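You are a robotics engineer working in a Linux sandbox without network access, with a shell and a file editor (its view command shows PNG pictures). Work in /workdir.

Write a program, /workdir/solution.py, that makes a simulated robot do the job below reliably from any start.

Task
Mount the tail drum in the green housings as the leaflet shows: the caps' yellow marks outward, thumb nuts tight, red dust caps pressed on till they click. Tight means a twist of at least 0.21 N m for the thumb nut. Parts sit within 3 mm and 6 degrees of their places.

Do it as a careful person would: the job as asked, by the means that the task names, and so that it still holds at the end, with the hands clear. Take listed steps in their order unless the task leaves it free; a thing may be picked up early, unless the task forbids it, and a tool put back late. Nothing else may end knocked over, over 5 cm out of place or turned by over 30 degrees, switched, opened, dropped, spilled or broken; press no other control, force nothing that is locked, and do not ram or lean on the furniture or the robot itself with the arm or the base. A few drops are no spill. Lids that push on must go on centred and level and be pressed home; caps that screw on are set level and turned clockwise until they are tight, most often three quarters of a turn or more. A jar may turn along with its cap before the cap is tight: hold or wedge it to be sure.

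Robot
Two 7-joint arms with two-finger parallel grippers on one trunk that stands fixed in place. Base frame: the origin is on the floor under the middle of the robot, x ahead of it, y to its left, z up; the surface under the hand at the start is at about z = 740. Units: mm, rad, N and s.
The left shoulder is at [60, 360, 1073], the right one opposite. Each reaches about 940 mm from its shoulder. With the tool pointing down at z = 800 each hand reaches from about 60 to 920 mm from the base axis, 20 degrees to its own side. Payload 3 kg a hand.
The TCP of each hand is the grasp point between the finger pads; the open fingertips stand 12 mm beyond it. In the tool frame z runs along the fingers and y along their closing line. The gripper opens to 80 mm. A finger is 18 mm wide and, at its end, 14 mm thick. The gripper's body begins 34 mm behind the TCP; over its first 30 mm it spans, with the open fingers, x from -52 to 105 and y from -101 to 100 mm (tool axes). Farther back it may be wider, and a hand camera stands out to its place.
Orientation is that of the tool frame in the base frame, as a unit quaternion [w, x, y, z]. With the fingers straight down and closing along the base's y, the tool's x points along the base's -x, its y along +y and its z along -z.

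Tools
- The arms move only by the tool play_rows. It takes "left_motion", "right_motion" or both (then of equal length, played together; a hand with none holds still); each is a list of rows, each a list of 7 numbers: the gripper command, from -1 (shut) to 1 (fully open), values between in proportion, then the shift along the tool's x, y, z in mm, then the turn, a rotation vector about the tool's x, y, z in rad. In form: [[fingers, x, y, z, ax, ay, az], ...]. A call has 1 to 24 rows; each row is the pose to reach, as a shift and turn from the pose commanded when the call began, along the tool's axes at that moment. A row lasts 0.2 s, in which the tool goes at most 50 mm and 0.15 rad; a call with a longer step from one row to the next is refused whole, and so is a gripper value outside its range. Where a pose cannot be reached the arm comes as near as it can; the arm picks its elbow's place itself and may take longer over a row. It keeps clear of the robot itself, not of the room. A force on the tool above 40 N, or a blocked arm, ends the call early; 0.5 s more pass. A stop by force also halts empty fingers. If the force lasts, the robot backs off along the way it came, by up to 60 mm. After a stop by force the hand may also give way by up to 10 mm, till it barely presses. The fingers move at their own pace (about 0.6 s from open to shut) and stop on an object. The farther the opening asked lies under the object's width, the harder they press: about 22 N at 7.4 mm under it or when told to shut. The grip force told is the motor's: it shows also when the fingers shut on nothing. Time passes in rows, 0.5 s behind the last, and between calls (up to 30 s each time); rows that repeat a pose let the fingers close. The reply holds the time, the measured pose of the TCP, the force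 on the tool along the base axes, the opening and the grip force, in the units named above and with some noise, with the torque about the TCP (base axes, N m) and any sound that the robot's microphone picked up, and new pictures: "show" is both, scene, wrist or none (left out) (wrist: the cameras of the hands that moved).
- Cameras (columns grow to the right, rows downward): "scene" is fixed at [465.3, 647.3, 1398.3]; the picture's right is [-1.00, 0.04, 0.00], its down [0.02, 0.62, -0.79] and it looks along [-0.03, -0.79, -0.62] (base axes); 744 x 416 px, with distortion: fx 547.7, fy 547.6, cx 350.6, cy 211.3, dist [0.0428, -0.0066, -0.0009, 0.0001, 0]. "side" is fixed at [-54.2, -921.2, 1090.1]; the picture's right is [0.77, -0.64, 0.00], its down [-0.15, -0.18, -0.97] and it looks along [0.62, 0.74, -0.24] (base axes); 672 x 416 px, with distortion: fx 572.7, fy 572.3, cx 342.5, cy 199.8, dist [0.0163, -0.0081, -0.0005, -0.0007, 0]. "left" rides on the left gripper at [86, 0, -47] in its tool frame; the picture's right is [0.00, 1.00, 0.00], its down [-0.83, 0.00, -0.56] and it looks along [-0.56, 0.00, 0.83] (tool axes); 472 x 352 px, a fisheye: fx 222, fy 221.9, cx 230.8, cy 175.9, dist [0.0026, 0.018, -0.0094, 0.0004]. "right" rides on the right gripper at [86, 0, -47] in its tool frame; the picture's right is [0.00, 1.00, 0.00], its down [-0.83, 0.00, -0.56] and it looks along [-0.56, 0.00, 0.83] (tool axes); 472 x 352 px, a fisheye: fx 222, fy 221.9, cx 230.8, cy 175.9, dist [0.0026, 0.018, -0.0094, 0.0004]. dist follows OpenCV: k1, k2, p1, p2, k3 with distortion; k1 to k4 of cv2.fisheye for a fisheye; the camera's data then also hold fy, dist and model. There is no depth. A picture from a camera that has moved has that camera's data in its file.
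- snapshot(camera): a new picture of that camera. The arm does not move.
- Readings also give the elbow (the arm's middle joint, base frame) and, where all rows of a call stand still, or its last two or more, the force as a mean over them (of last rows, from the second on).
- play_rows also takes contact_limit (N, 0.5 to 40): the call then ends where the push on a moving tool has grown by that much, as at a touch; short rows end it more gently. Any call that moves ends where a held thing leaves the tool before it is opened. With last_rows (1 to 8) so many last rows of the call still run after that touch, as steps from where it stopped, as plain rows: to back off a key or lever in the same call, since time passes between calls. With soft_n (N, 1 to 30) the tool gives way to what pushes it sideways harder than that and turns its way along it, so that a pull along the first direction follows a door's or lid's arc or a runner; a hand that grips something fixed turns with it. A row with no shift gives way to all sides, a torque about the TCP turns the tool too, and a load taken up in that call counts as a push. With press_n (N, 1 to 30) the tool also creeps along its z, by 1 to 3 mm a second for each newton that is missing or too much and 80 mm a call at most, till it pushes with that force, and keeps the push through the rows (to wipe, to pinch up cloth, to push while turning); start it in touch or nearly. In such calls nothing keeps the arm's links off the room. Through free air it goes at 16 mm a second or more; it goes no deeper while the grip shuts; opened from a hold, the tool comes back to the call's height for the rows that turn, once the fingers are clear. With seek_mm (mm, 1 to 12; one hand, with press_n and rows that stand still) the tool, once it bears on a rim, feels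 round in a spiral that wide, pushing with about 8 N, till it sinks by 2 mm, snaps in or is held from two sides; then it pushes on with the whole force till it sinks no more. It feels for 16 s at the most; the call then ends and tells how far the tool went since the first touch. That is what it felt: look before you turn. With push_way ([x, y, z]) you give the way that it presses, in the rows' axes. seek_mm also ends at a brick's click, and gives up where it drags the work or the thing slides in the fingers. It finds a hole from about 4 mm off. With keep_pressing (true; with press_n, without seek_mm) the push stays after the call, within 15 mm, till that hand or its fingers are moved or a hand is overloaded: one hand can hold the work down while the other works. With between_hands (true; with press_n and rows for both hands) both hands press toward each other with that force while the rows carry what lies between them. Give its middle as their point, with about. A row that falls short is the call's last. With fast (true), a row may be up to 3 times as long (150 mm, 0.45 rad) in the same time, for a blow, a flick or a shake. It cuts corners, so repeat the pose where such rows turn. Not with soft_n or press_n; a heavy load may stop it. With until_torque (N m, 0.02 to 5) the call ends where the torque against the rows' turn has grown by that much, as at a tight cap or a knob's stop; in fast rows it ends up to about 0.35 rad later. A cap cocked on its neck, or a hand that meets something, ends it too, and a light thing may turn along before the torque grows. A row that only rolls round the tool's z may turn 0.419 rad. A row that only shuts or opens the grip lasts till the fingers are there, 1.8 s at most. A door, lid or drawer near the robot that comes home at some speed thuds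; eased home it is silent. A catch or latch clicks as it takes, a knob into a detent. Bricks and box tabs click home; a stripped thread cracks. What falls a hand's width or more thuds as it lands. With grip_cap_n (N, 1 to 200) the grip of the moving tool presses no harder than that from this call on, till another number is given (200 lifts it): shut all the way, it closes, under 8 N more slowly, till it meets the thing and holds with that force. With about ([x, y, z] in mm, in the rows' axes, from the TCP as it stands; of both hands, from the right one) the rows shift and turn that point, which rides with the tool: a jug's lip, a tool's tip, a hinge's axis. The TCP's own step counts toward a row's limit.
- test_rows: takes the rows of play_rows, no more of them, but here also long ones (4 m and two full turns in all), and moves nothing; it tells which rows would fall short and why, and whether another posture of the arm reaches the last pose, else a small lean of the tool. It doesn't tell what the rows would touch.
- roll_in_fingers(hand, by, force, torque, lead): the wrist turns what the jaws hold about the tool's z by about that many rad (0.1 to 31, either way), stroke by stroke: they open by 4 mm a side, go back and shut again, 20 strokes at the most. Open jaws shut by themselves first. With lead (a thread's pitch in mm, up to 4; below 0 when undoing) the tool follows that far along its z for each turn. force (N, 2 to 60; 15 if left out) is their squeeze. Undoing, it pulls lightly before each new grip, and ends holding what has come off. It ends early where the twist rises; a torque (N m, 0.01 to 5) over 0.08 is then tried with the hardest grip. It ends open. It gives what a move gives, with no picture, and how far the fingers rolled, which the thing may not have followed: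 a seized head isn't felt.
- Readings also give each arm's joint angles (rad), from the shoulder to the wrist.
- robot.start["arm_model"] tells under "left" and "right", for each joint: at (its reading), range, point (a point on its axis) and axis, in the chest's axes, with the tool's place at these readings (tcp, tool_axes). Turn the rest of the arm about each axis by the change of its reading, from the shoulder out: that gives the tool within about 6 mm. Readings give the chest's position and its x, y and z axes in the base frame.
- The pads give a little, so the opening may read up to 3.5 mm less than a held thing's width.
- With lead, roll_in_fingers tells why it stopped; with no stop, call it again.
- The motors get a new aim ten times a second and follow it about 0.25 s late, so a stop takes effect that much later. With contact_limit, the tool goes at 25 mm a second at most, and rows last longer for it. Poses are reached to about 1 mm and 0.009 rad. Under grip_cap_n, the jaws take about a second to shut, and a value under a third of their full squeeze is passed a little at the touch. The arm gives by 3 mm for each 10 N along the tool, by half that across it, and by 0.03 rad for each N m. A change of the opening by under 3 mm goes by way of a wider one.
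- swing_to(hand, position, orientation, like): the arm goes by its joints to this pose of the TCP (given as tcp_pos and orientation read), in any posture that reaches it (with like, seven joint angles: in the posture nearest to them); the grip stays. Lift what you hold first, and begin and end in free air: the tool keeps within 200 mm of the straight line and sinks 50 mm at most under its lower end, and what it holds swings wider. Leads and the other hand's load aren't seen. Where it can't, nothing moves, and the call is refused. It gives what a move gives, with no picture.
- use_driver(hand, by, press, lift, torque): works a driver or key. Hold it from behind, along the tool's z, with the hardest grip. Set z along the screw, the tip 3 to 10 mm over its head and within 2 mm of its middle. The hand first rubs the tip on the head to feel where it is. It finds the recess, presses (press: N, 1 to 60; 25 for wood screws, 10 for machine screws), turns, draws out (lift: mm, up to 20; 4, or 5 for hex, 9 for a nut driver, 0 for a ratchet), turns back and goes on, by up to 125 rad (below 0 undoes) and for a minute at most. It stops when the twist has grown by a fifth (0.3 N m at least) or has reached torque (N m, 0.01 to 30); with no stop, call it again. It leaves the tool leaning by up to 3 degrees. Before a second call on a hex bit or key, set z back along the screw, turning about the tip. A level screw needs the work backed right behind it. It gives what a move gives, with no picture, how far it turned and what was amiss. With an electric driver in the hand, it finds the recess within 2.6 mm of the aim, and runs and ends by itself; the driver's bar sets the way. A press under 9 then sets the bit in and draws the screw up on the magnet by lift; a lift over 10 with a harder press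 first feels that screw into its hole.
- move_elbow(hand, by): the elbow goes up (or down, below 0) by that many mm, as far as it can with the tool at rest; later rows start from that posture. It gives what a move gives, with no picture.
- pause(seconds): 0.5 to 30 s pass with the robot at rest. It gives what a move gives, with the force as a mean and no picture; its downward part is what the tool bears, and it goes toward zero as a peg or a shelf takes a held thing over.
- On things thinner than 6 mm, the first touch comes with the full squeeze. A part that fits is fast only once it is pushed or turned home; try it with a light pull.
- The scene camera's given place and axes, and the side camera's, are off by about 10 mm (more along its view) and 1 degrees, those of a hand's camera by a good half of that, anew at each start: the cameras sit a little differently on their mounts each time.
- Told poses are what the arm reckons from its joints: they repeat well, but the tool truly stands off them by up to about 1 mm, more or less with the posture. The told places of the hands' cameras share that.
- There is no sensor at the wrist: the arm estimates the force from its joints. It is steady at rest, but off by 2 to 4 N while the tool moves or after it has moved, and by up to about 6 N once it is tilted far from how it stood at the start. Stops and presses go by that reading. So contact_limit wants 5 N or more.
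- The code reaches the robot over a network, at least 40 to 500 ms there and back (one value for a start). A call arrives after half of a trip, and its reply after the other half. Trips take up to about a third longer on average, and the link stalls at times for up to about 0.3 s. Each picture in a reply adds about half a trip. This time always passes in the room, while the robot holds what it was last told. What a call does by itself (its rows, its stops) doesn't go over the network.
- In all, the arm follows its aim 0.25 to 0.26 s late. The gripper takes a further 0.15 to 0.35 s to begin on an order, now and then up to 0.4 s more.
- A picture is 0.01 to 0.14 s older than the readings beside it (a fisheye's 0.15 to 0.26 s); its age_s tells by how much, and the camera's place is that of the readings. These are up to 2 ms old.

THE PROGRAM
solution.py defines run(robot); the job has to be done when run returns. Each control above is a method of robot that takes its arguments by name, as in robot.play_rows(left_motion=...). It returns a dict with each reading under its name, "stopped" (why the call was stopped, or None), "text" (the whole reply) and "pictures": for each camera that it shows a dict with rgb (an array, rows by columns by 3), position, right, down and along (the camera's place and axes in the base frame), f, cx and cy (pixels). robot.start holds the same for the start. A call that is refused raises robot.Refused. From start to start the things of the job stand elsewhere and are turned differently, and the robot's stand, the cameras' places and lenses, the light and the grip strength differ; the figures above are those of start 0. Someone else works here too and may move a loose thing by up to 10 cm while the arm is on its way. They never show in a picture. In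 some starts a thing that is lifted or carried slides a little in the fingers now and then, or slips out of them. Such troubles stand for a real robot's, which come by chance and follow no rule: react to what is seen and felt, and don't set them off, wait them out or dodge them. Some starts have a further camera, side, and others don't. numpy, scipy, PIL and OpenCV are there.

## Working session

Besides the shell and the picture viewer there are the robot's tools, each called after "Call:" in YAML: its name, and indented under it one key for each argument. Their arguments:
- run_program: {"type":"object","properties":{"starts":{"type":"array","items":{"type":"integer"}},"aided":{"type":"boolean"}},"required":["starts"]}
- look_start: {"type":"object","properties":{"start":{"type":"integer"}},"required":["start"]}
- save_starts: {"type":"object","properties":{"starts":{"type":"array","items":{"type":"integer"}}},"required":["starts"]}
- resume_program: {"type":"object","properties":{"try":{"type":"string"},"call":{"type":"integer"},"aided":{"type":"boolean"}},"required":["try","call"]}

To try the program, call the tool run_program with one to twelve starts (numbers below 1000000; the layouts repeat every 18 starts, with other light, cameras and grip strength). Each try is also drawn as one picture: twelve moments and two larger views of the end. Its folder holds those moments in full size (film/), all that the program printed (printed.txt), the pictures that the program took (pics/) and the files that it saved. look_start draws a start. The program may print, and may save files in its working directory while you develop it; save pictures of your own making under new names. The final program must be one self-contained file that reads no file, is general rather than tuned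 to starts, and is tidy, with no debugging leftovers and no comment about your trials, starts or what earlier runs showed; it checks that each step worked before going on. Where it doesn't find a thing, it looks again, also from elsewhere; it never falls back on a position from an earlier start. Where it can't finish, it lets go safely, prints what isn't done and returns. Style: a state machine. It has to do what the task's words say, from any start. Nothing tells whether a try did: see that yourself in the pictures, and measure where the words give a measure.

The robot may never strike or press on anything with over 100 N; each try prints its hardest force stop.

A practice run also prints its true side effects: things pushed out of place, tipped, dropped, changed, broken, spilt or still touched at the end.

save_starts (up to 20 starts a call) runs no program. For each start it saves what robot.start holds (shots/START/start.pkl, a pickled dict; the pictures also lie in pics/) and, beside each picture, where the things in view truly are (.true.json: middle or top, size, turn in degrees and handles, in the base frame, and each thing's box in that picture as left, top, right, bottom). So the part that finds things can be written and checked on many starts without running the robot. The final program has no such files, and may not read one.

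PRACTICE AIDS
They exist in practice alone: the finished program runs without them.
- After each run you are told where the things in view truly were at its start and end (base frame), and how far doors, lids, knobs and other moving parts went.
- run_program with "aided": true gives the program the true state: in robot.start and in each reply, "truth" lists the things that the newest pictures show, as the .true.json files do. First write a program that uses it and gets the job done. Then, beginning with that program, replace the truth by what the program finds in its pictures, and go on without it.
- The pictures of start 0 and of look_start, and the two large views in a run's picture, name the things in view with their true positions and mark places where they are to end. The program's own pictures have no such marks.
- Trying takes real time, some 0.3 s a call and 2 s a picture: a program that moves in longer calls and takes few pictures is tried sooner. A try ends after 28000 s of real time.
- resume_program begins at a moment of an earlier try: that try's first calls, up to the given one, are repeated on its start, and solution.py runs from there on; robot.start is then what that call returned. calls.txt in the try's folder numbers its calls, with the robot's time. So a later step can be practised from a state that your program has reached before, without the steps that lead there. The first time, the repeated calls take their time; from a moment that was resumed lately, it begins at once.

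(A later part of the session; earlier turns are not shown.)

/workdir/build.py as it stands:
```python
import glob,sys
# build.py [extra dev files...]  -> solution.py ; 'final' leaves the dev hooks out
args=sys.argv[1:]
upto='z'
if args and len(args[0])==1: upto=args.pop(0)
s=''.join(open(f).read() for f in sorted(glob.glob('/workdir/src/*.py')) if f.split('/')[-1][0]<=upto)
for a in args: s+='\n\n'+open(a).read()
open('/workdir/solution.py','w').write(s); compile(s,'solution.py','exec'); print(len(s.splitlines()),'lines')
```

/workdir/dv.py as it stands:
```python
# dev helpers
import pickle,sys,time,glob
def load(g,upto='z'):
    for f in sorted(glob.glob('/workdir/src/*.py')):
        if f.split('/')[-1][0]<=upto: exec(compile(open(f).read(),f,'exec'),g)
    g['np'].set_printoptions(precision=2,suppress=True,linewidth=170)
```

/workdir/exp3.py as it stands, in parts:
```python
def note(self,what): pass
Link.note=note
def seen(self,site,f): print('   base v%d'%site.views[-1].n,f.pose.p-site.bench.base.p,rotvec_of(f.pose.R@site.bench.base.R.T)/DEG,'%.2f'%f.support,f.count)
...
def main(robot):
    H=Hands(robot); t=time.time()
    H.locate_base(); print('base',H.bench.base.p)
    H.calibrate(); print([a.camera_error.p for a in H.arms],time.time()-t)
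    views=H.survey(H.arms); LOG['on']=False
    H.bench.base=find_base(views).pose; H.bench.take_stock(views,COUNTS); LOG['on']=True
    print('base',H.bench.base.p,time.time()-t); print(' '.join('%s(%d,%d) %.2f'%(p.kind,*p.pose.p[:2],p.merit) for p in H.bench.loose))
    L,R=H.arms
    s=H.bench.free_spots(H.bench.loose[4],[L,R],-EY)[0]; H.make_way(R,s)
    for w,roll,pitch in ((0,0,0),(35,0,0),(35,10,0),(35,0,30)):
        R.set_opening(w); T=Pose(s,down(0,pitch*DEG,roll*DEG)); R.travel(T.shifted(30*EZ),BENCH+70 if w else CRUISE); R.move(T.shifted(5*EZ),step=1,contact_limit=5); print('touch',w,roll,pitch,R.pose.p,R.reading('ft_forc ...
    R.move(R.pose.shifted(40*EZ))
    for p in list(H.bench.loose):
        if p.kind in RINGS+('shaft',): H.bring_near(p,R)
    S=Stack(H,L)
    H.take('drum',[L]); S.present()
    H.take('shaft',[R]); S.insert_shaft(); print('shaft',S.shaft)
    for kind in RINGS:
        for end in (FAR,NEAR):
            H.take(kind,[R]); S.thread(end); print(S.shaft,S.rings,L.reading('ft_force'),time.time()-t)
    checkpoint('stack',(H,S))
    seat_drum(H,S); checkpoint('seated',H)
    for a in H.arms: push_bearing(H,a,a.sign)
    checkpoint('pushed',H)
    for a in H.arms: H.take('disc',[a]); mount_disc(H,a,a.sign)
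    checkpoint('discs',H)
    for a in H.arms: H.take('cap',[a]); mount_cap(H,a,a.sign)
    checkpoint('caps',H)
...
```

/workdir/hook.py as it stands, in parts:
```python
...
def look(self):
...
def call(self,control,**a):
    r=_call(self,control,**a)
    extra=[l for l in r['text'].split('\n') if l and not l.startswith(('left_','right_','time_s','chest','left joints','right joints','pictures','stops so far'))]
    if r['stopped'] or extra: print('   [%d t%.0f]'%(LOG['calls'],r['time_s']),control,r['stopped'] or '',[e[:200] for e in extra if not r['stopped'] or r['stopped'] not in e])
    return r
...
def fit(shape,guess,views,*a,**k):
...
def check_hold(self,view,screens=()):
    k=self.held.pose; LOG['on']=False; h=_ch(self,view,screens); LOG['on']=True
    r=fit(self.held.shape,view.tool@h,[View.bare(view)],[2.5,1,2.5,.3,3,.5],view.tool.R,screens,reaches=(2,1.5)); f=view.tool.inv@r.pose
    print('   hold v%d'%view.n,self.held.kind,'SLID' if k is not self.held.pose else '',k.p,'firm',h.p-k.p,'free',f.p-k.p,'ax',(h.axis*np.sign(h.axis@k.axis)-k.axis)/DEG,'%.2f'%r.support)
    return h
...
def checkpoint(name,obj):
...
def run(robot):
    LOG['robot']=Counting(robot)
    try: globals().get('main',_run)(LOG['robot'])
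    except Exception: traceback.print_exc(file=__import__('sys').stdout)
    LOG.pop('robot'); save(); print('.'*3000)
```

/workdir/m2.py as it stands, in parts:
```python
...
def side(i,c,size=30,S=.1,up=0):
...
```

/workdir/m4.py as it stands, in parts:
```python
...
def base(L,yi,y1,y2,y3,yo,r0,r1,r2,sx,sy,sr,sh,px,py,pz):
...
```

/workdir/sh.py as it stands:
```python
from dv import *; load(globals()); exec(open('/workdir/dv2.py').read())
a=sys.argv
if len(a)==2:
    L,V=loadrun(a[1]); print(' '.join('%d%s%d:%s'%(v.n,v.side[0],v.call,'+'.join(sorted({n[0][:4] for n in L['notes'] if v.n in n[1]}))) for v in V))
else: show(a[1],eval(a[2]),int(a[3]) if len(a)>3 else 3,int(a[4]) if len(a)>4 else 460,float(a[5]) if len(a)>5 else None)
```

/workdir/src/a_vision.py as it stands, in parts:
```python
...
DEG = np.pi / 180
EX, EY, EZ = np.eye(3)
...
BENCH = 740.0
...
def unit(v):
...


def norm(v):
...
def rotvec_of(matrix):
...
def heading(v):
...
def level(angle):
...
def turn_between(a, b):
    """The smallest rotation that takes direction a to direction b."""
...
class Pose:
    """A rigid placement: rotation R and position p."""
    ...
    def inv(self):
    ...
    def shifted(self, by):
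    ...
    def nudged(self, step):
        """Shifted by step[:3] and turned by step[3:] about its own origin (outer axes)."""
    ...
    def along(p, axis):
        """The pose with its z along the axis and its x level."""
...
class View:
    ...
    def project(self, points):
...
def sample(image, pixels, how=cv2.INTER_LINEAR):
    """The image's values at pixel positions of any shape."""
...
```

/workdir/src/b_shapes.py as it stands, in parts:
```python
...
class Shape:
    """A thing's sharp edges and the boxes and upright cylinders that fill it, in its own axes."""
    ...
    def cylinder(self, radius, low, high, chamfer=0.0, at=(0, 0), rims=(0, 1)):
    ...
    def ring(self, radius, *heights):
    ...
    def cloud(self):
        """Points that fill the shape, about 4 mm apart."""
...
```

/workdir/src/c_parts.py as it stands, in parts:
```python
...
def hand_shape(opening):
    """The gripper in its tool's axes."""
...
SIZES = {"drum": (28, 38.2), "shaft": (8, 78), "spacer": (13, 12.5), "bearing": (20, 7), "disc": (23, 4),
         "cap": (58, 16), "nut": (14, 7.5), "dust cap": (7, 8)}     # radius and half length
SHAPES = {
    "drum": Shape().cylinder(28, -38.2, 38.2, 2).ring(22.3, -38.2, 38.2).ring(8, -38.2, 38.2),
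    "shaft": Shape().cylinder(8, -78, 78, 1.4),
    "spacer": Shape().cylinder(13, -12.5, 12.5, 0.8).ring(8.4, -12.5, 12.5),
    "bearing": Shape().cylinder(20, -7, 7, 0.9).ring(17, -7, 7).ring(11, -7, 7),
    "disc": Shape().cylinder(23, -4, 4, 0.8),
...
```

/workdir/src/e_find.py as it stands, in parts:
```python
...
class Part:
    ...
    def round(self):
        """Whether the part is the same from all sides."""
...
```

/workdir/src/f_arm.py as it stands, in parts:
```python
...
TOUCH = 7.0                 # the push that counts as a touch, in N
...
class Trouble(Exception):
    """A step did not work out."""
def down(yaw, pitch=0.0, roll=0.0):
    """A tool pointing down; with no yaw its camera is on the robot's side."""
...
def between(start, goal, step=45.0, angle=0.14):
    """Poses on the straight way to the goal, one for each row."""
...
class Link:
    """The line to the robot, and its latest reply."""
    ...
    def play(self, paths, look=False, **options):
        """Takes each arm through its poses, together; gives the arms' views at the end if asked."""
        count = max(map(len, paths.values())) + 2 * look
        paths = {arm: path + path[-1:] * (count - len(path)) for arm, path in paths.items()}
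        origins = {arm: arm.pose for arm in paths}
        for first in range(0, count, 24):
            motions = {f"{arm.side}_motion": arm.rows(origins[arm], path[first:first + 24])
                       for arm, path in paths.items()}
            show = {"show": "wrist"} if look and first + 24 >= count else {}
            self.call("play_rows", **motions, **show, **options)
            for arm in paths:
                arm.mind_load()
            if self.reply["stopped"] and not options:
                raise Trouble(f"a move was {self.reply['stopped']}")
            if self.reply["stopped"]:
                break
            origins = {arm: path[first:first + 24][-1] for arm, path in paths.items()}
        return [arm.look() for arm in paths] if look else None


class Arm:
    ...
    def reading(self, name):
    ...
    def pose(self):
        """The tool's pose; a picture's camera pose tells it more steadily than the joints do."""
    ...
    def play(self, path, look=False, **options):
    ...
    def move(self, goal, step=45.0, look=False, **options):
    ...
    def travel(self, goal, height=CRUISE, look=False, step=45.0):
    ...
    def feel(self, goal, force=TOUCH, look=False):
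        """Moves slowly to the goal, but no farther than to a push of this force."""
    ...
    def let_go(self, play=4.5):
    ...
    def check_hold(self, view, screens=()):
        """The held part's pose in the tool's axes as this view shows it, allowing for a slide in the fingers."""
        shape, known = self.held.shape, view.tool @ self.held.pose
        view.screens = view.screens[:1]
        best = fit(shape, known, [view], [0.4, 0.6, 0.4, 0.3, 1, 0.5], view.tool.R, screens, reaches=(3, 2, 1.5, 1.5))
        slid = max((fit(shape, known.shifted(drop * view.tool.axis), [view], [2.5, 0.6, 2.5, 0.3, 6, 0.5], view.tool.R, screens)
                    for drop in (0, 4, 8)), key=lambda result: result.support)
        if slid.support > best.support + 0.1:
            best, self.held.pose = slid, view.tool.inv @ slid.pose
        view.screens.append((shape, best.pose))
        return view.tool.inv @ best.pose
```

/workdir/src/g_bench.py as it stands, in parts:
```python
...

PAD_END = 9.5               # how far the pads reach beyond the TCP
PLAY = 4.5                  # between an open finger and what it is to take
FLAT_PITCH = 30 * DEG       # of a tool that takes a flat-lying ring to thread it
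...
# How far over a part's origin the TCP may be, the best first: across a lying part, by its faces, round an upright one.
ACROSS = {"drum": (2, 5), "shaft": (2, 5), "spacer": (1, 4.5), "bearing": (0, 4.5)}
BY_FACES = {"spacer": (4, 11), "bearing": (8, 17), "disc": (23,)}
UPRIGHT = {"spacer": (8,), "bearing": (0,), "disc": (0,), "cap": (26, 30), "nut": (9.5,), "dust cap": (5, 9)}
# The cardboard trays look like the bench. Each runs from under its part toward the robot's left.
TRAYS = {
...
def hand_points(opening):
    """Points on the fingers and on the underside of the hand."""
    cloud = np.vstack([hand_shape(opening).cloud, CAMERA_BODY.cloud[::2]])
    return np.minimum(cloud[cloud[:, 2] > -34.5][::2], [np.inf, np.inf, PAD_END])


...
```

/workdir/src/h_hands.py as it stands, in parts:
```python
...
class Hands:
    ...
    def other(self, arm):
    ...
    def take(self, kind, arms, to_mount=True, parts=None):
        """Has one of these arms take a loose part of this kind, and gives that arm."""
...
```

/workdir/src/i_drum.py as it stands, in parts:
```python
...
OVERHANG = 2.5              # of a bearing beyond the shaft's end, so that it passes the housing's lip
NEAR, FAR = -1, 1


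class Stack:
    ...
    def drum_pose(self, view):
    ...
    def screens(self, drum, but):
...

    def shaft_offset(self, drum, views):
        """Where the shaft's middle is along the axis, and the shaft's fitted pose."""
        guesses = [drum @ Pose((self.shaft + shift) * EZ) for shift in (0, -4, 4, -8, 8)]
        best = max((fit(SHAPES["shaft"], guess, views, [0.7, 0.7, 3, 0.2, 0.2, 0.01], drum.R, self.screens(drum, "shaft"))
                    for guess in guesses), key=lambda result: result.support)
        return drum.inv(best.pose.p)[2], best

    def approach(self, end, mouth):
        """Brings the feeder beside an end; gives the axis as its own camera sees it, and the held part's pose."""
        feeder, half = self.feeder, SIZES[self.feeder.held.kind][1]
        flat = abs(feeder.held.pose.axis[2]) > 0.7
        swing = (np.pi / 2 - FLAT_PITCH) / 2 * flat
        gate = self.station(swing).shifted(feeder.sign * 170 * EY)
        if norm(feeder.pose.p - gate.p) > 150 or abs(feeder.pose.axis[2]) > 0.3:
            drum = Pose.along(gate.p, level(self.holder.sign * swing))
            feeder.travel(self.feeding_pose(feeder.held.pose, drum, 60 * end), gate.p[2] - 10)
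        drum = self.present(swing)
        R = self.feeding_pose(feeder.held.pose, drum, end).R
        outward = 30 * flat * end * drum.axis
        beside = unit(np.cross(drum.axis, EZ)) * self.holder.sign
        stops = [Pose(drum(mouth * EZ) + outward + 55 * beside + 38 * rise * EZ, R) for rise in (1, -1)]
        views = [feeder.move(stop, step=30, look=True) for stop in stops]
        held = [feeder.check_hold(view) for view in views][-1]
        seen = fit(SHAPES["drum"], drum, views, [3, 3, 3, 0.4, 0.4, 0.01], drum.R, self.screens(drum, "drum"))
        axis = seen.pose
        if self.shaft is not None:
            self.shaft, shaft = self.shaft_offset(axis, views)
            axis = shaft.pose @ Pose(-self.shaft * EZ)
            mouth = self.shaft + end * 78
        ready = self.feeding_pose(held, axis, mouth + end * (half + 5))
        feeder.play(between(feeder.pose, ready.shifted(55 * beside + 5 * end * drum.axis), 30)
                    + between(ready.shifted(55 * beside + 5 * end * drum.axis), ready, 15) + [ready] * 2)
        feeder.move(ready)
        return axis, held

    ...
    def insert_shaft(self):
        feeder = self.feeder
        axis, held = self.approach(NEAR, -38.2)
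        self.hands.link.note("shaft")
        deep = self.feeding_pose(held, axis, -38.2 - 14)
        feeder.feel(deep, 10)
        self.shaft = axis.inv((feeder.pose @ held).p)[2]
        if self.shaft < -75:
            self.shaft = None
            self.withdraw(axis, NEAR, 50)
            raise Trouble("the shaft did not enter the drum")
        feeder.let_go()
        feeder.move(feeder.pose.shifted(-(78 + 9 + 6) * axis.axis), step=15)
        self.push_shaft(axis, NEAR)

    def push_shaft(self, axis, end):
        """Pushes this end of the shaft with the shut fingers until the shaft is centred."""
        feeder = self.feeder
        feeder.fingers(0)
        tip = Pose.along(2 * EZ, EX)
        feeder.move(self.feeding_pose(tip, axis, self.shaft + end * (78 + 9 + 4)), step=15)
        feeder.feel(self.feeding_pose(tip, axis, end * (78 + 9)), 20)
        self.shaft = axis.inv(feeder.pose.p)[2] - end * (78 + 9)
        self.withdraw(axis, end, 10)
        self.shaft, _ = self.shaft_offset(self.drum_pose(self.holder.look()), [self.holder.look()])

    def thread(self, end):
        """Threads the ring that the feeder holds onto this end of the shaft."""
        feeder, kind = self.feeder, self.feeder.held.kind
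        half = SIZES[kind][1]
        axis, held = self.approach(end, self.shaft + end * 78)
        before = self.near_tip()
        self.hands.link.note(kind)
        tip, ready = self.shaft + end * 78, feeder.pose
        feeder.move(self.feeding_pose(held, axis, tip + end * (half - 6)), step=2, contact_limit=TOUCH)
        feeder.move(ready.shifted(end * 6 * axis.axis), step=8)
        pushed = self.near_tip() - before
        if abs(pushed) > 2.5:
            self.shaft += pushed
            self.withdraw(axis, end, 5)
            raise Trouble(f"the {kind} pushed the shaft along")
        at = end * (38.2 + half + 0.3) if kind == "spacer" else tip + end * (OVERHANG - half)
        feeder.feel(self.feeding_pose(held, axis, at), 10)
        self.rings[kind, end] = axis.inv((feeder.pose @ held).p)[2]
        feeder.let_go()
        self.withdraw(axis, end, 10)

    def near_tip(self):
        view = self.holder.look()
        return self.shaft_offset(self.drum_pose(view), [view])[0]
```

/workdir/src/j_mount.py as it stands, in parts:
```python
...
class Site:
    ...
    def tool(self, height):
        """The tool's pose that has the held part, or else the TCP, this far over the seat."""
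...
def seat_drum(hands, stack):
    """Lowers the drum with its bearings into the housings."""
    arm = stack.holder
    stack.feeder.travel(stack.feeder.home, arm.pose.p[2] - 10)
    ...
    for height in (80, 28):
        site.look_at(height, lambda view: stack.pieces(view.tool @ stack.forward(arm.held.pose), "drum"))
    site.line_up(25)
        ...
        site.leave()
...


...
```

View /workdir/v/a.png

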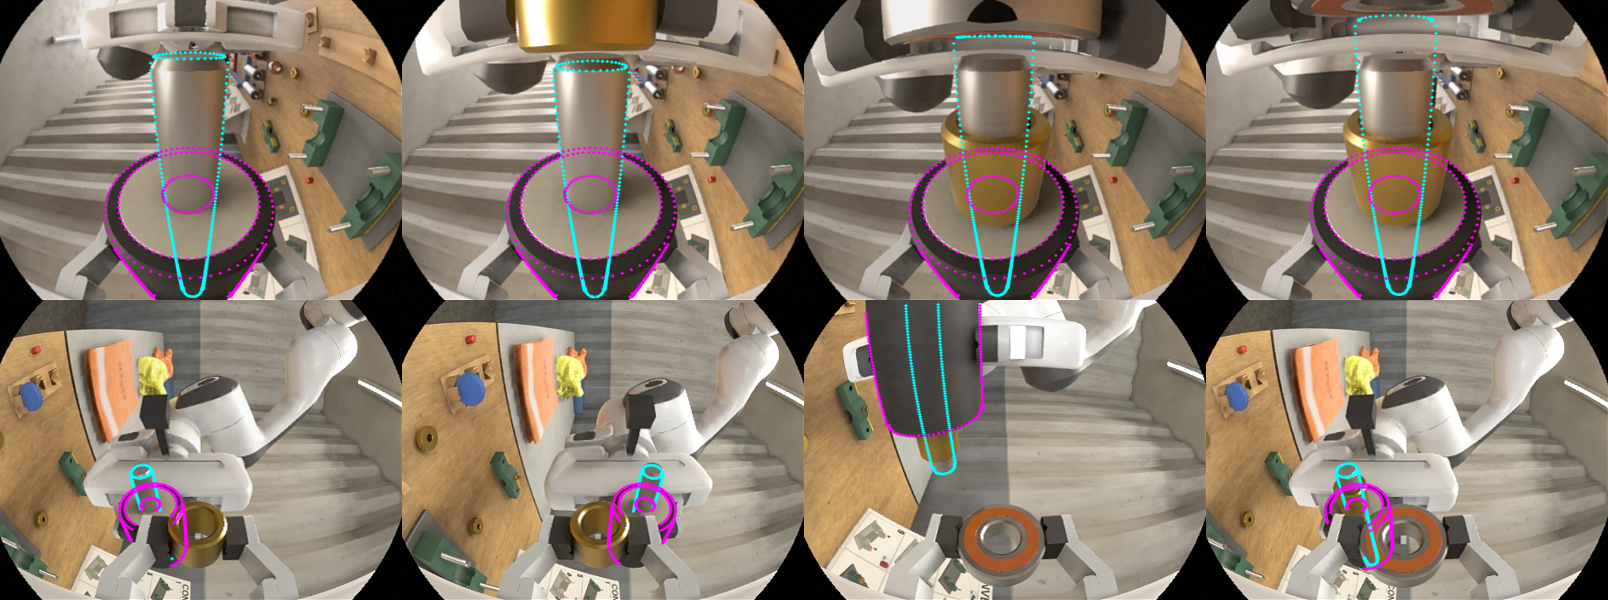

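```bash
cd /workdir; python - <<'E'
def sub(f,a,b,n=1):
    s=open(f).read(); assert a in s,(f,a); open(f,'w').write(s.replace(a,b,n))
f='/workdir/src/i_drum.py'
s=open(f).read()
a=s.index('    def shaft_offset('); b=s.index('    def approach(')
s=s[:a]+'''    def measure_shaft(self):
        """Renews where the shaft is, from where its near chamfer begins in the holder's picture."""
        view = self.holder.look()
        drum = self.drum_pose(view)
        covered = max([38.2] + [SIZES[kind][1] - at for (kind, end), at in self.rings.items() if end == NEAR])
        out = np.arange(covered + 2.5, 92, 0.25)
        facing = heading(drum.inv(view.pose.p))
        arc = np.array([8 * level(facing + angle) for angle in np.linspace(-50, 50, 21) * DEG])
        strip = sample(view.opponent, view.project(drum(arc - out[:, None, None] * EZ)))
        change = np.linalg.norm(strip[3:] - strip[:-3], axis=-1).mean(1) / (strip[1:-2, :, 0].mean(1) + 40)
        peaks = (change == ndimage.maximum_filter1d(change, 7)) & (change > CHAMFER_CONTRAST)
        self.hands.link.strip(out, change, peaks)
        if peaks.any():
            self.shaft = 76 - out[1:-2][peaks.argmax()]
        return self.shaft

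'''+s[b:]
s=s[:s.index('\n    def near_tip')]
s=s.replace('''            self.shaft, shaft = self.shaft_offset(axis, views)
            axis = shaft.pose @ Pose(-self.shaft * EZ)
            mouth = self.shaft + end * 78
''','''            along = Pose(self.shaft * EZ)
            axis = fit(SHAPES["shaft"], axis @ along, views, [0.7, 0.7, 0.7, 0.2, 0.2, 0.01], axis.R,
                       self.screens(axis, "shaft"), reaches=(3, 2, 1.5, 1.5)).pose @ along.inv
''')
s=s.replace("        self.shaft, _ = self.shaft_offset(self.drum_pose(self.holder.look()), [self.holder.look()])\n","        self.measure_shaft()\n")
s=s.replace("before = self.near_tip()","before = self.measure_shaft()").replace('''        pushed = self.near_tip() - before
        if abs(pushed) > 2.5:
            self.shaft += pushed
''','''        if abs(self.measure_shaft() - before) > 2.5:
''').replace("NEAR, FAR = -1, 1\n","NEAR, FAR = -1, 1\nCHAMFER_CONTRAST = 0.07\n")
s=s.replace('''        self.hands.link.note("shaft")\n''','').replace("        self.hands.link.note(kind)\n","")
open(f,'w').write(s)
sub('/workdir/src/c_parts.py','Shape().cylinder(8, -78, 78, 1.4)','Shape().cylinder(8, -78, 78, 1.4, rims=()).ring(8, -76, 76).ring(6.8, -78, 78)')
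f='/workdir/src/g_bench.py'
sub(f,'PAD_END = 9.5               # how far the pads reach beyond the TCP\n','')
sub(f,'np.minimum(cloud[cloud[:, 2] > -34.5][::2], [np.inf, np.inf, PAD_END])','cloud[cloud[:, 2] > -34.5][::2]')
s=open(f).read(); a=s.index('ACROSS = {'); b=s.index('# The cardboard')
s=s[:a]+'''ACROSS = {"drum": (2, 6), "shaft": (2, 6), "spacer": (1, 7), "bearing": (0, 5.5)}
BY_FACES = {"spacer": (4, 13), "bearing": (8, 19), "disc": (26,)}
UPRIGHT = {"spacer": (10,), "bearing": (0,), "disc": (0,), "cap": (28, 32), "nut": (12,), "dust cap": (6, 11)}
'''+s[b:]
open(f,'w').write(s)
s=open('exp3.py').read()
a=s.index("    s=H.bench.free_spots"); b=s.index("    for p in list(H.bench.loose)")
s=s[:a]+s[b:]
s=s.replace("def note(self,what): pass\nLink.note=note","def strip(self,out,c,p): print('   strip',[(float(o),round(float(x),2)) for o,x in zip(out[1:-2][p],c[p])][:4],'floor %.3f'%c[:max(1,p.argmax()-4)].max())\nLink.strip=strip")
s=s.replace("print(S.shaft,S.rings,L.reading('ft_force'),time.time()-t)","print(kind,end,S.rings[kind,end],time.time()-t); checkpoint('ring',(H,S))")
open('exp3.py','w').write(s)
s=open('hook.py').read()
s=s.replace("    print('   hold v%d'","    if self.held.kind!='drum' or k is not self.held.pose: print('   hold v%d'")
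open('hook.py','w').write(s)
E
python build.py hook.py exp3.py
```

```text
1692 lines
```

Call:
run_program:
  starts: [0]
  aided: true

```text
start 0: the program ran to its end; ended at 216 s after 82 calls; force stops 0; side effects: tail drum is still touched; spacer is still touched; picture: runs/011_start0/film.png
truly, at the start (base frame, mm): tail drum middle [415.0, -58.0, 786.0], turned -93.0 degrees; drum shaft middle [408.0, -218.0, 768.0], turned -93.0 degrees; brass spacer middle [476.0, 193.0, 753.0], turned -19.0 degrees; ball bearing middle [320.0, -119.0, 760.0], turned 147.0 degrees; end disc middle [396.0, 107.0, 780.0], turned -85.0 degrees; housing cap middle [602.0, 172.0, 763.0], turned 97.0 degrees; brass spacer middle [603.0, -478.0, 753.0], turned 124.0 degrees; ball bearing middle [497.0, -475.0, 760.0], turned -78.0 degrees; end disc middle [383.0, -445.0, 780.0], turned -77.0 degrees; housing cap middle [700.0, -442.0, 763.0], turned 166.0 degrees; dust cap middle [326.0, 173.0, 748.0], turned 107.0 degrees; thumb nut middle [426.0, 36.0, 747.0], turned -176.0 degrees; thumb nut middle [588.0, 34.0, 747.0], turned -27.0 degrees; dust cap middle [669.0, -208.0, 748.0], turned -77.0 degrees; thumb nut middle [556.0, -302.0, 747.0], turned -168.0 degrees; thumb nut middle [490.0, -380.0, 747.0], turned 74.0 degrees
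truly, at the end (base frame, mm): tail drum middle [509.0, -6.0, 986.0], turned -16.0 degrees; drum shaft middle [497.0, -2.0, 986.0], turned 163.0 degrees; brass spacer middle [403.0, -82.0, 987.0], turned 179.0 degrees; ball bearing middle [320.0, -119.0, 760.0], turned 147.0 degrees; end disc middle [396.0, 107.0, 780.0], turned -85.0 degrees; housing cap middle [602.0, 172.0, 763.0], turned 97.0 degrees; brass spacer middle [558.0, -20.0, 985.0], turned -17.0 degrees; ball bearing middle [497.0, -475.0, 760.0], turned -78.0 degrees; end disc middle [383.0, -445.0, 780.0], turned -77.0 degrees; housing cap middle [700.0, -442.0, 763.0], turned 166.0 degrees; dust cap middle [326.0, 173.0, 748.0], turned 107.0 degrees; thumb nut middle [426.0, 36.0, 747.0], turned -176.0 degrees; thumb nut middle [588.0, 34.0, 747.0], turned -27.0 degrees; dust cap middle [669.0, -208.0, 748.0], turned -77.0 degrees; thumb nut middle [556.0, -302.0, 747.0], turned -168.0 degrees; thumb nut middle [490.0, -380.0, 747.0], turned 74.0 degrees
.............................................................................................................................................................................................................................................................................................................................................................................................................................................................................................................................................................................................................................................................................................................................................................................................................................................................................................................................................................................................................................................................................................................................................................................................................................................................................................................................................................................................................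......................................................................................................................................................................................................................................................................................................................................................................................................................................................................................................................................................................................................................................................................................................................................................................................................................................................................................................................................................................................................................................................................................................................................................................................
```

```bash
cd /workdir; cat runs/011_start0/printed.txt | grep -v '^\.\.\.' | sed 's/the force on the tool changed by as much as was asked.*got/TOUCH/' | cut -c1-200 | tail -n +5
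```

```text
pick left drum cost 0.9 True [415.5  -58.12 786.6 ] moved [0.89 0.09 0.2 ] merit 0.63 w 55.4 [-0.28  0.    5.71] t67
pick right shaft cost 0.4 True [ 409.08 -216.71  767.53] moved [ 1.86  1.06 -0.42] merit 0.63 w 15.5 [0.4  0.   2.36] t89
   hold v32 shaft  [0.4  0.   2.36] firm [0.07 0.53 0.06] free [0.07 0.54 0.08] ax [0.   0.15 0.  ] 0.72
   hold v33 shaft  [0.4  0.   2.36] firm [0.05 0.6  0.09] free [0.05 0.61 0.12] ax [ 0.    0.13 -0.  ] 0.76
   strip [(75.7, 0.21), (77.7, 0.28), (80.95, 0.21), (82.95, 0.28)] floor 0.023
shaft 0.29999999999999716
pick right spacer cost 1.6 True [ 603.01 -476.47  752.82] moved [-0.7   1.14 -0.18] merit 0.63 w 25.2 [-0.34  0.    6.87] t139
   hold v38 spacer  [-0.34  0.    6.87] firm [ 0.1   0.45 -0.1 ] free [ 0.85  0.61 -0.53] ax [0.   0.27 0.38] 0.68
   hold v39 spacer  [-0.34  0.    6.87] firm [ 0.3  0.3 -0.1] free [ 0.85  0.35 -0.42] ax [0.01 0.28 0.91] 0.70
   strip [(75.7, 0.21), (77.7, 0.64), (78.95, 0.44), (80.7, 0.74)] floor 0.024
   strip [(75.95, 0.21), (77.7, 0.62), (78.95, 0.44), (80.7, 0.72)] floor 0.025
spacer 1 51.81653781121298 154.27744007110596
CHECKPOINT ring 63
pick right spacer cost 2.5 True [475.75 193.61 752.86] moved [-0.07  0.47 -0.13] merit 0.62 w 25.2 [-0.53  0.    6.46] t187
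   hold v45 spacer  [-0.53  0.    6.46] firm [ 0.24  0.26 -0.23] free [ 0.85  0.3  -0.52] ax [0.01 0.27 0.72] 0.67
   hold v46 spacer  [-0.53  0.    6.46] firm [ 0.19  0.27 -0.21] free [ 0.55  0.32 -0.41] ax [0.01 0.29 0.94] 0.67
   hold v47 drum SLID [-0.28  0.    5.71] firm [-1.84 -0.11  0.94] free [-1.88 -0.11  0.98] ax [-0.02 -0.05  1.45] 0.19
   strip [(67.7, 0.48)] floor 0.017
   strip [(54.45, 0.8)] floor 0.032
Traceback (most recent call last):
  File "solution.py", line 1657, in run
    try: globals().get('main',_run)(LOG['robot'])
         ~~~~~~~~~~~~~~~~~~~~~~~~~~^^^^^^^^^^^^^^
  File "solution.py", line 1681, in main
    H.take(kind,[R]); S.thread(end); print(kind,end,S.rings[kind,end],time.time()-t); checkpoint('ring',(H,S))
                      ~~~~~~~~^^^^^
  File "solution.py", line 1412, in thread
    raise Trouble(f"the {kind} pushed the shaft along")
<run_path>.Trouble: the spacer pushed the shaft along
```

```bash
cd /workdir; python sh.py 011_start0 | cut -c 330-; sed -n 58,82p runs/011_start0/calls.txt | tr '\n' ';' | sed 's/play_rows//g'; python sh.py 011_start0 "[41,44,45,46,47,48]" 3 300
```

```text
4:drum+shaf+spac 40l57:drum 41l60:drum 42r66:spac 43r68:spac 44l73:drum 45r74:drum+shaf+spac 46r75:drum+shaf+spac 47l78:drum 48l81:drum
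58 158.3 s ;59 159.9 s ;60 160.2 s snapshot;61 163.5 s ;62 165.1 s ;63 166.8 s ;64 170.6 s ;65 176.2 s ;66 179.3 s ;67 180.5 s ;68 183.6 s ;69 185.4 s ;70 187.1 s ;71 192.7 s ;72 195.9 s ;73 200.2 s ;74 202.6 s ;75 204.5 s ;76 207.2 s ;77 208.3 s ;78 208.7 s snapshot;79 211.7 s ;80 213.3 s ;81 213.6 s snapshot;82 215.5 s ;
```

View /workdir/v/a.png

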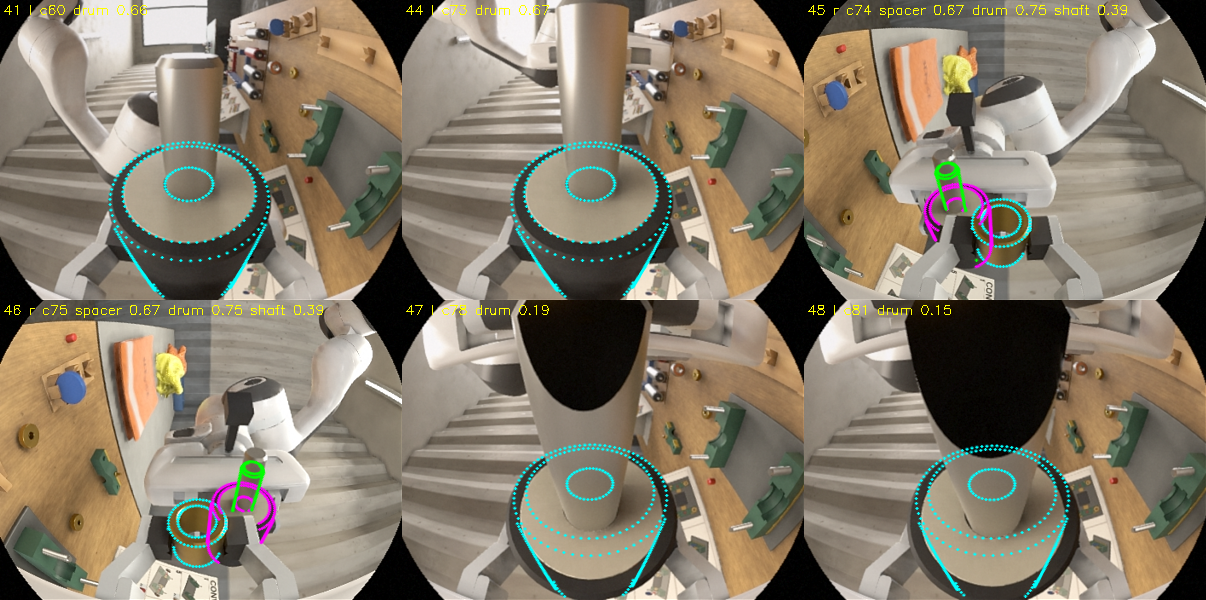

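```bash
cd /workdir; cat > src/i_drum.py <<'E'


# ---------------------------------------------------------------- building the drum in the air

NEAR, FAR = -1, 1           # the ends of the shaft, as seen from the robot
SHAFT_END, DRUM_END, FINGER_SIDE = SIZES["shaft"][1], SIZES["drum"][1], 9.0
BEARINGS_APART = 133.0      # between their inner faces, so that they pass the housings' lips
CHAMFER_CONTRAST = 0.07


class Stack:
    """The drum, held level in one hand, while the other hand feeds parts onto its axis from the opposite side."""

    def __init__(self, hands, holder):
        self.hands, self.holder, self.feeder = hands, holder, hands.other(holder)
        self.shaft = None               # where the shaft's middle is along the axis
        self.rings = {}                 # the same for each ring, by its kind and end
        self.mismatch = np.zeros(3)     # from where the holder reckons the drum to where the feeder does

    def station(self, swing=0.0):
        """The holder's pose between the arms."""
        sign = self.holder.sign
        return Pose([max(510, self.hands.bench.base.p[0] - 110), 0, BENCH + 245], down(sign * swing, 0, -sign * np.pi / 2))

    def present(self, swing=0.0):
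        """Brings the drum to the station and gives its pose."""
        holder, place = self.holder, self.station(swing)
        if norm(holder.pose.p - place.p) > 5 or norm(rotvec_of(holder.pose.R @ place.R.T)) > 0.05:
            holder.travel(place, place.p[2] - 10, look=True, step=30)
        return self.drum_pose(holder.look())

    def drum_pose(self, view):
        """The drum's pose in the holder's view, with its axis toward the far end."""
        def forward(held):
            return view.tool @ Pose.along(held.p, held.axis * np.sign(-held.axis[0]))
        return forward(self.holder.check_hold(view, self.pieces(forward(self.holder.held.pose), "drum")))

    def pieces(self, drum, but=None):
        """The shapes and poses of the drum and of all that is on it."""
        offsets = [("drum", 0.0), ("shaft", self.shaft)] + [(kind, at) for (kind, _), at in self.rings.items()]
        return [(SHAPES[kind], drum @ Pose(at * EZ)) for kind, at in offsets if at is not None and kind != but]

    def measure_shaft(self):
        """Where the shaft's middle is, from where its near chamfer begins in the holder's picture, or None."""
        view = self.holder.look()
        drum = self.drum_pose(view)
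        covered = max([DRUM_END] + [SIZES[kind][1] - at for (kind, end), at in self.rings.items() if end == NEAR])
        out = np.arange(covered + 2.5, 92, 0.25)
        facing = heading(drum.inv(view.pose.p))
        arc = np.array([8 * level(facing + angle) for angle in np.linspace(-50, 50, 21) * DEG])
        strip = sample(view.opponent, view.project(drum(arc - out[:, None, None] * EZ)))
        change = np.linalg.norm(strip[3:] - strip[:-3], axis=-1).mean(1) / (strip[1:-2, :, 0].mean(1) + 40)
        peaks = (change == ndimage.maximum_filter1d(change, 7)) & (change > CHAMFER_CONTRAST)
        self.hands.link.strip(out, change, peaks)
        return SHAFT_END - 2 - out[1:-2][peaks.argmax()] if peaks.any() else None

    def shaft_stayed(self, end):
        """Whether the shaft is where it was before the work at this end; if not, notes how far it may be."""
        before, now = self.shaft, self.measure_shaft()
        covered = end == NEAR and ("spacer", NEAR) in self.rings
        if now is not None and (abs(now - before) < 1.2 or (end * (now - before) < 0 and not covered)):
            self.shaft = now
        else:
            self.shaft = before - end * 40
        return abs(self.shaft - before) < 2

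    def feeding_pose(self, held, drum, at):
        """The feeder's pose that has the held part on the axis, this far from the drum's middle."""
        entry = -np.sign(at) * drum.axis
        R = down(heading(drum.axis), 0, self.holder.sign * np.pi / 2)
        lead = R @ held.axis
        lead *= np.sign(held.axis[2] if abs(held.axis[2]) > 0.7 else lead @ entry)
        R = turn_between(lead, entry) @ R
        return Pose(drum(at * EZ) - R @ held.p, R)

    def aside(self, drum):
        """The level direction from the axis toward the feeder."""
        return self.holder.sign * unit(np.cross(drum.axis, EZ))

    def meet(self, held, end):
        """Brings first the feeder and then the drum to the station; gives the drum's pose for the feeder."""
        swing = (np.pi / 2 - FLAT_PITCH) / 2 * (abs(held.axis[2]) > 0.7)
        place = self.station(swing)
        gate = self.feeding_pose(held, Pose.along(place.p + self.feeder.sign * 170 * EY, -place.R[:, 0]), 60 * end)
        if norm(self.feeder.pose.p - gate.p) > 220 or norm(rotvec_of(self.feeder.pose.R @ gate.R.T)) > 0.3:
            self.feeder.travel(gate, gate.p[2] - 10)
        return self.present(swing).shifted(self.mismatch)

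    def come_in(self, ready, drum, end):
        """Takes the feeder from beside the drum to a pose just beyond an end."""
        corner = ready.shifted(55 * self.aside(drum) + 6 * end * drum.axis)
        self.feeder.play(between(self.feeder.pose, corner, 30) + between(corner, ready, 15) + [ready])
        self.feeder.move(ready)

    def withdraw(self, drum, end, length=10):
        """Takes the feeder off along the axis and then aside."""
        clear = self.feeder.pose.shifted(end * length * drum.axis)
        self.feeder.play(between(self.feeder.pose, clear, 12) + between(clear, clear.shifted(80 * self.aside(drum)), 30))

    def aim(self, end, mouth):
        """Lines the held part up with the axis as the feeder's own camera sees it; gives the axis and the hold."""
        feeder, half = self.feeder, SIZES[self.feeder.held.kind][1]
        drum = self.meet(feeder.held.pose, end)
        R = self.feeding_pose(feeder.held.pose, drum, end).R
        beside = drum(mouth * EZ) + 55 * self.aside(drum) + 30 * feeder.held.upright * end * drum.axis
        views = [feeder.move(Pose(beside + rise * EZ, R), step=30, look=True) for rise in (38, -38)]
        holds = [feeder.check_hold(view) for view in views]
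        held = Pose((holds[0].p + holds[1].p) / 2 if norm(holds[0].p - holds[1].p) < 1 else holds[1].p, holds[1].R)
        holder = [(hand_shape(self.holder.width), self.holder.pose)]
        seen = fit(SHAPES["drum"], drum, views, [2.5, 2.5, 2.5, 0.3, 0.3, 0.01], drum.R, self.pieces(drum, "drum") + holder)
        if seen.support < 0.3:
            raise Trouble("the drum is not seen in the other hand")
        self.mismatch, axis = self.mismatch + seen.pose.p - drum.p, seen.pose
        if self.shaft is not None:
            along = Pose(self.shaft * EZ)
            axis = fit(SHAPES["shaft"], axis @ along, views, [0.7, 0.7, 0.7, 0.1, 0.1, 0.01], axis.R,
                       self.pieces(axis, "shaft") + holder, reaches=(3, 2, 1.5, 1.5)).pose @ along.inv
        self.hands.link.aimed(self, drum, seen, axis)
        self.come_in(self.feeding_pose(held, axis, mouth + end * (half + 5)), axis, end)
        return axis, held

    def insert_shaft(self):
        """Feeds the shaft into the drum as far as the fingers allow, and lets it go."""
        feeder = self.feeder
        axis, held = self.aim(NEAR, -DRUM_END)
        feeder.feel(self.feeding_pose(held, axis, -(DRUM_END + FINGER_SIDE + 5)), 10)
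        reached = axis.inv((feeder.pose @ held).p)[2]
        if reached < -SHAFT_END:
            self.withdraw(axis, NEAR, 50)
            raise Trouble("the shaft did not enter the drum")
        self.shaft = reached
        feeder.let_go()
        self.withdraw(axis, NEAR)

    def centre_shaft(self):
        """Pushes the shaft's longer end in with the side of a finger."""
        end, finger = np.sign(self.shaft), Pose.along([0, self.feeder.width / 2 + 9, 2], EX)
        drum = self.meet(finger, end)
        rest = 2.0 * end * (("bearing", end) in self.rings)
        self.come_in(self.feeding_pose(finger, drum, self.shaft + end * (SHAFT_END + FINGER_SIDE + 8)), drum, end)
        self.feeder.feel(self.feeding_pose(finger, drum, rest + end * (SHAFT_END + FINGER_SIDE)), 20)
        self.withdraw(drum, end)
        self.shaft = self.measure_shaft()
        if self.shaft is None:
            self.shaft = -40.0 * end
        if ("bearing", end) in self.rings:
            self.rings["bearing", end] = self.shaft + end * (SHAFT_END - SIZES["bearing"][1])

    def thread(self, end):
        """Threads the ring that the feeder holds onto this end; a short try first shows that it passes."""
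        feeder, kind = self.feeder, self.feeder.held.kind
        half, tip = SIZES[kind][1], self.shaft + end * SHAFT_END
        axis, held = self.aim(end, tip)
        ready = feeder.pose
        feeder.move(self.feeding_pose(held, axis, tip + end * (half - 6)), step=2, contact_limit=TOUCH)
        feeder.move(ready.shifted(end * 4 * axis.axis), step=8)
        if not self.shaft_stayed(end):
            self.withdraw(axis, end, 5)
            raise Trouble(f"the {kind} pushed the shaft along")
        if kind == "spacer":
            at = end * (DRUM_END + half + 0.5)
        else:
            at = self.rings.get(("bearing", -end), self.shaft - end * (BEARINGS_APART / 2 + half)) + end * (BEARINGS_APART + 2 * half)
        feeder.feel(self.feeding_pose(held, axis, at), 10)
        self.hands.link.fed(self, self.feeding_pose(held, axis, at))
        self.rings[kind, end] = axis.inv((feeder.pose @ held).p)[2]
        feeder.let_go()
        self.withdraw(axis, end)
        if (kind, end) != ("bearing", NEAR):
            self.shaft_stayed(end)
E
python - <<'E'
def sub(f,a,b,n=1):
    s=open(f).read(); assert a in s,(f,a); open(f,'w').write(s.replace(a,b,n))
f='/workdir/src/f_arm.py'
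s=open(f).read(); a=s.index('        shape, known = self.held.shape')
s=s[:a]+'''        held, tool = self.held, view.tool
        view.screens = view.screens[:1]
        best = fit(held.shape, tool @ held.pose, [view], [0.4, 0.6, 0.4, 0.1, 0.5, 0.1], tool.R, screens, (3, 2, 1.5, 1.5))
        if best.support < 0.85 * held.merit:
            guesses = [tool @ held.pose.nudged(np.array([0, 0, drop, 0, tilt * DEG, 0]))
                       for drop in (0, 4, 8) for tilt in (0, -8, 8, -16, 16)]
            slid = max((fit(held.shape, guess, [view], [2.5, 0.6, 2.5, 0.1, 5, 0.1], tool.R, screens) for guess in guesses),
                       key=lambda result: result.support)
            if slid.support > best.support + 0.1:
                best, held.pose = slid, tool.inv @ slid.pose
            held.merit = max(best.support, 0.5)
        view.screens.append((held.shape, best.pose))
        return tool.inv @ best.pose
'''
open(f,'w').write(s)
f='/workdir/src/j_mount.py'
sub(f,"lambda view: stack.pieces(view.tool @ stack.forward(arm.held.pose), \"drum\")","lambda view: stack.pieces(stack.drum_pose(view), \"drum\")")
s=open('exp3.py').read()
s=s.replace("S.insert_shaft(); print('shaft',S.shaft)","S.insert_shaft(); S.centre_shaft(); print('shaft',S.shaft)")
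s=s.replace("H.take(kind,[R]); S.thread(end);","H.take(kind,[R])\n            for _ in range(3):\n                try:\n                    while abs(S.shaft)>2.5: S.centre_shaft()\n                    S.thread(end); break\n                except Trouble as e: print('TROUBLE',e)\n           ")
s='''def aimed(self,S,drum,seen,axis): print('   aim mismatch',S.mismatch,'rot',rotvec_of(axis.R@drum.R.T)/DEG,'%.2f'%seen.support,'shaft-drum',axis.p-seen.pose.p)
Link.aimed=aimed
def fed(self,S,g): print('   fed err',S.feeder.pose.p-g.p,rotvec_of(S.feeder.pose.R@g.R.T)/DEG)
Link.fed=fed
'''+s
open('exp3.py','w').write(s)
s=open('hook.py').read()
s=s.replace("[[:4]]","").replace("r['stopped'] or '',","(r['stopped'] or '').replace('the force on the tool changed by as much as was asked','TOUCH').split(';')[0],")
s=s.replace("; print('.'*3000)","; print(' '*3000)")
open('hook.py','w').write(s)
E
sed -i 's/)\]\[:4\],/)][:2],/' exp3.py; python build.py hook.py exp3.py
```

```text
1729 lines
```

Call:
run_program:
  starts: [0]
  aided: true

```text
start 0: the program ran to its end; ended at 525 s after 222 calls; force stops 0; side effects: thumb nut is still touched; picture: runs/012_start0/film.png
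truly, at the start (base frame, mm): tail drum middle [415.0, -58.0, 786.0], turned -93.0 degrees; drum shaft middle [408.0, -218.0, 768.0], turned -93.0 degrees; brass spacer middle [476.0, 193.0, 753.0], turned -19.0 degrees; ball bearing middle [320.0, -119.0, 760.0], turned 147.0 degrees; end disc middle [396.0, 107.0, 780.0], turned -85.0 degrees; housing cap middle [602.0, 172.0, 763.0], turned 97.0 degrees; brass spacer middle [603.0, -478.0, 753.0], turned 124.0 degrees; ball bearing middle [497.0, -475.0, 760.0], turned -78.0 degrees; end disc middle [383.0, -445.0, 780.0], turned -77.0 degrees; housing cap middle [700.0, -442.0, 763.0], turned 166.0 degrees; dust cap middle [326.0, 173.0, 748.0], turned 107.0 degrees; thumb nut middle [426.0, 36.0, 747.0], turned -176.0 degrees; thumb nut middle [588.0, 34.0, 747.0], turned -27.0 degrees; dust cap middle [669.0, -208.0, 748.0], turned -77.0 degrees; thumb nut middle [556.0, -302.0, 747.0], turned -168.0 degrees; thumb nut middle [490.0, -380.0, 747.0], turned 74.0 degrees
truly, at the end (base frame, mm): tail drum middle [560.0, -130.0, 783.0], turned -90.0 degrees; drum shaft middle [560.0, -132.0, 783.0], turned 90.0 degrees; brass spacer middle [560.0, -77.0, 783.0], turned 90.0 degrees; ball bearing middle [560.0, -201.0, 784.0], turned -90.0 degrees; end disc middle [553.0, 18.0, 744.0], turned 163.0 degrees; housing cap middle [560.0, -54.0, 807.0], turned 90.0 degrees; brass spacer middle [560.0, -181.0, 783.0], turned -90.0 degrees; ball bearing middle [560.0, -55.0, 784.0], turned 90.0 degrees; end disc middle [560.0, -214.0, 784.0], turned -90.0 degrees; housing cap middle [560.0, -206.0, 807.0], turned -90.0 degrees; dust cap middle [326.0, 173.0, 748.0], turned 107.0 degrees; thumb nut middle [515.0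, -205.0, 829.0], turned -175.0 degrees; thumb nut middle [588.0, 34.0, 747.0], turned -27.0 degrees; dust cap middle [669.0, -208.0, 748.0], turned -77.0 degrees; thumb nut middle [556.0, -302.0, 747.0], turned -168.0 degrees; thumb nut middle [490.0, -380.0, 747.0], turned 74.0 degrees
```

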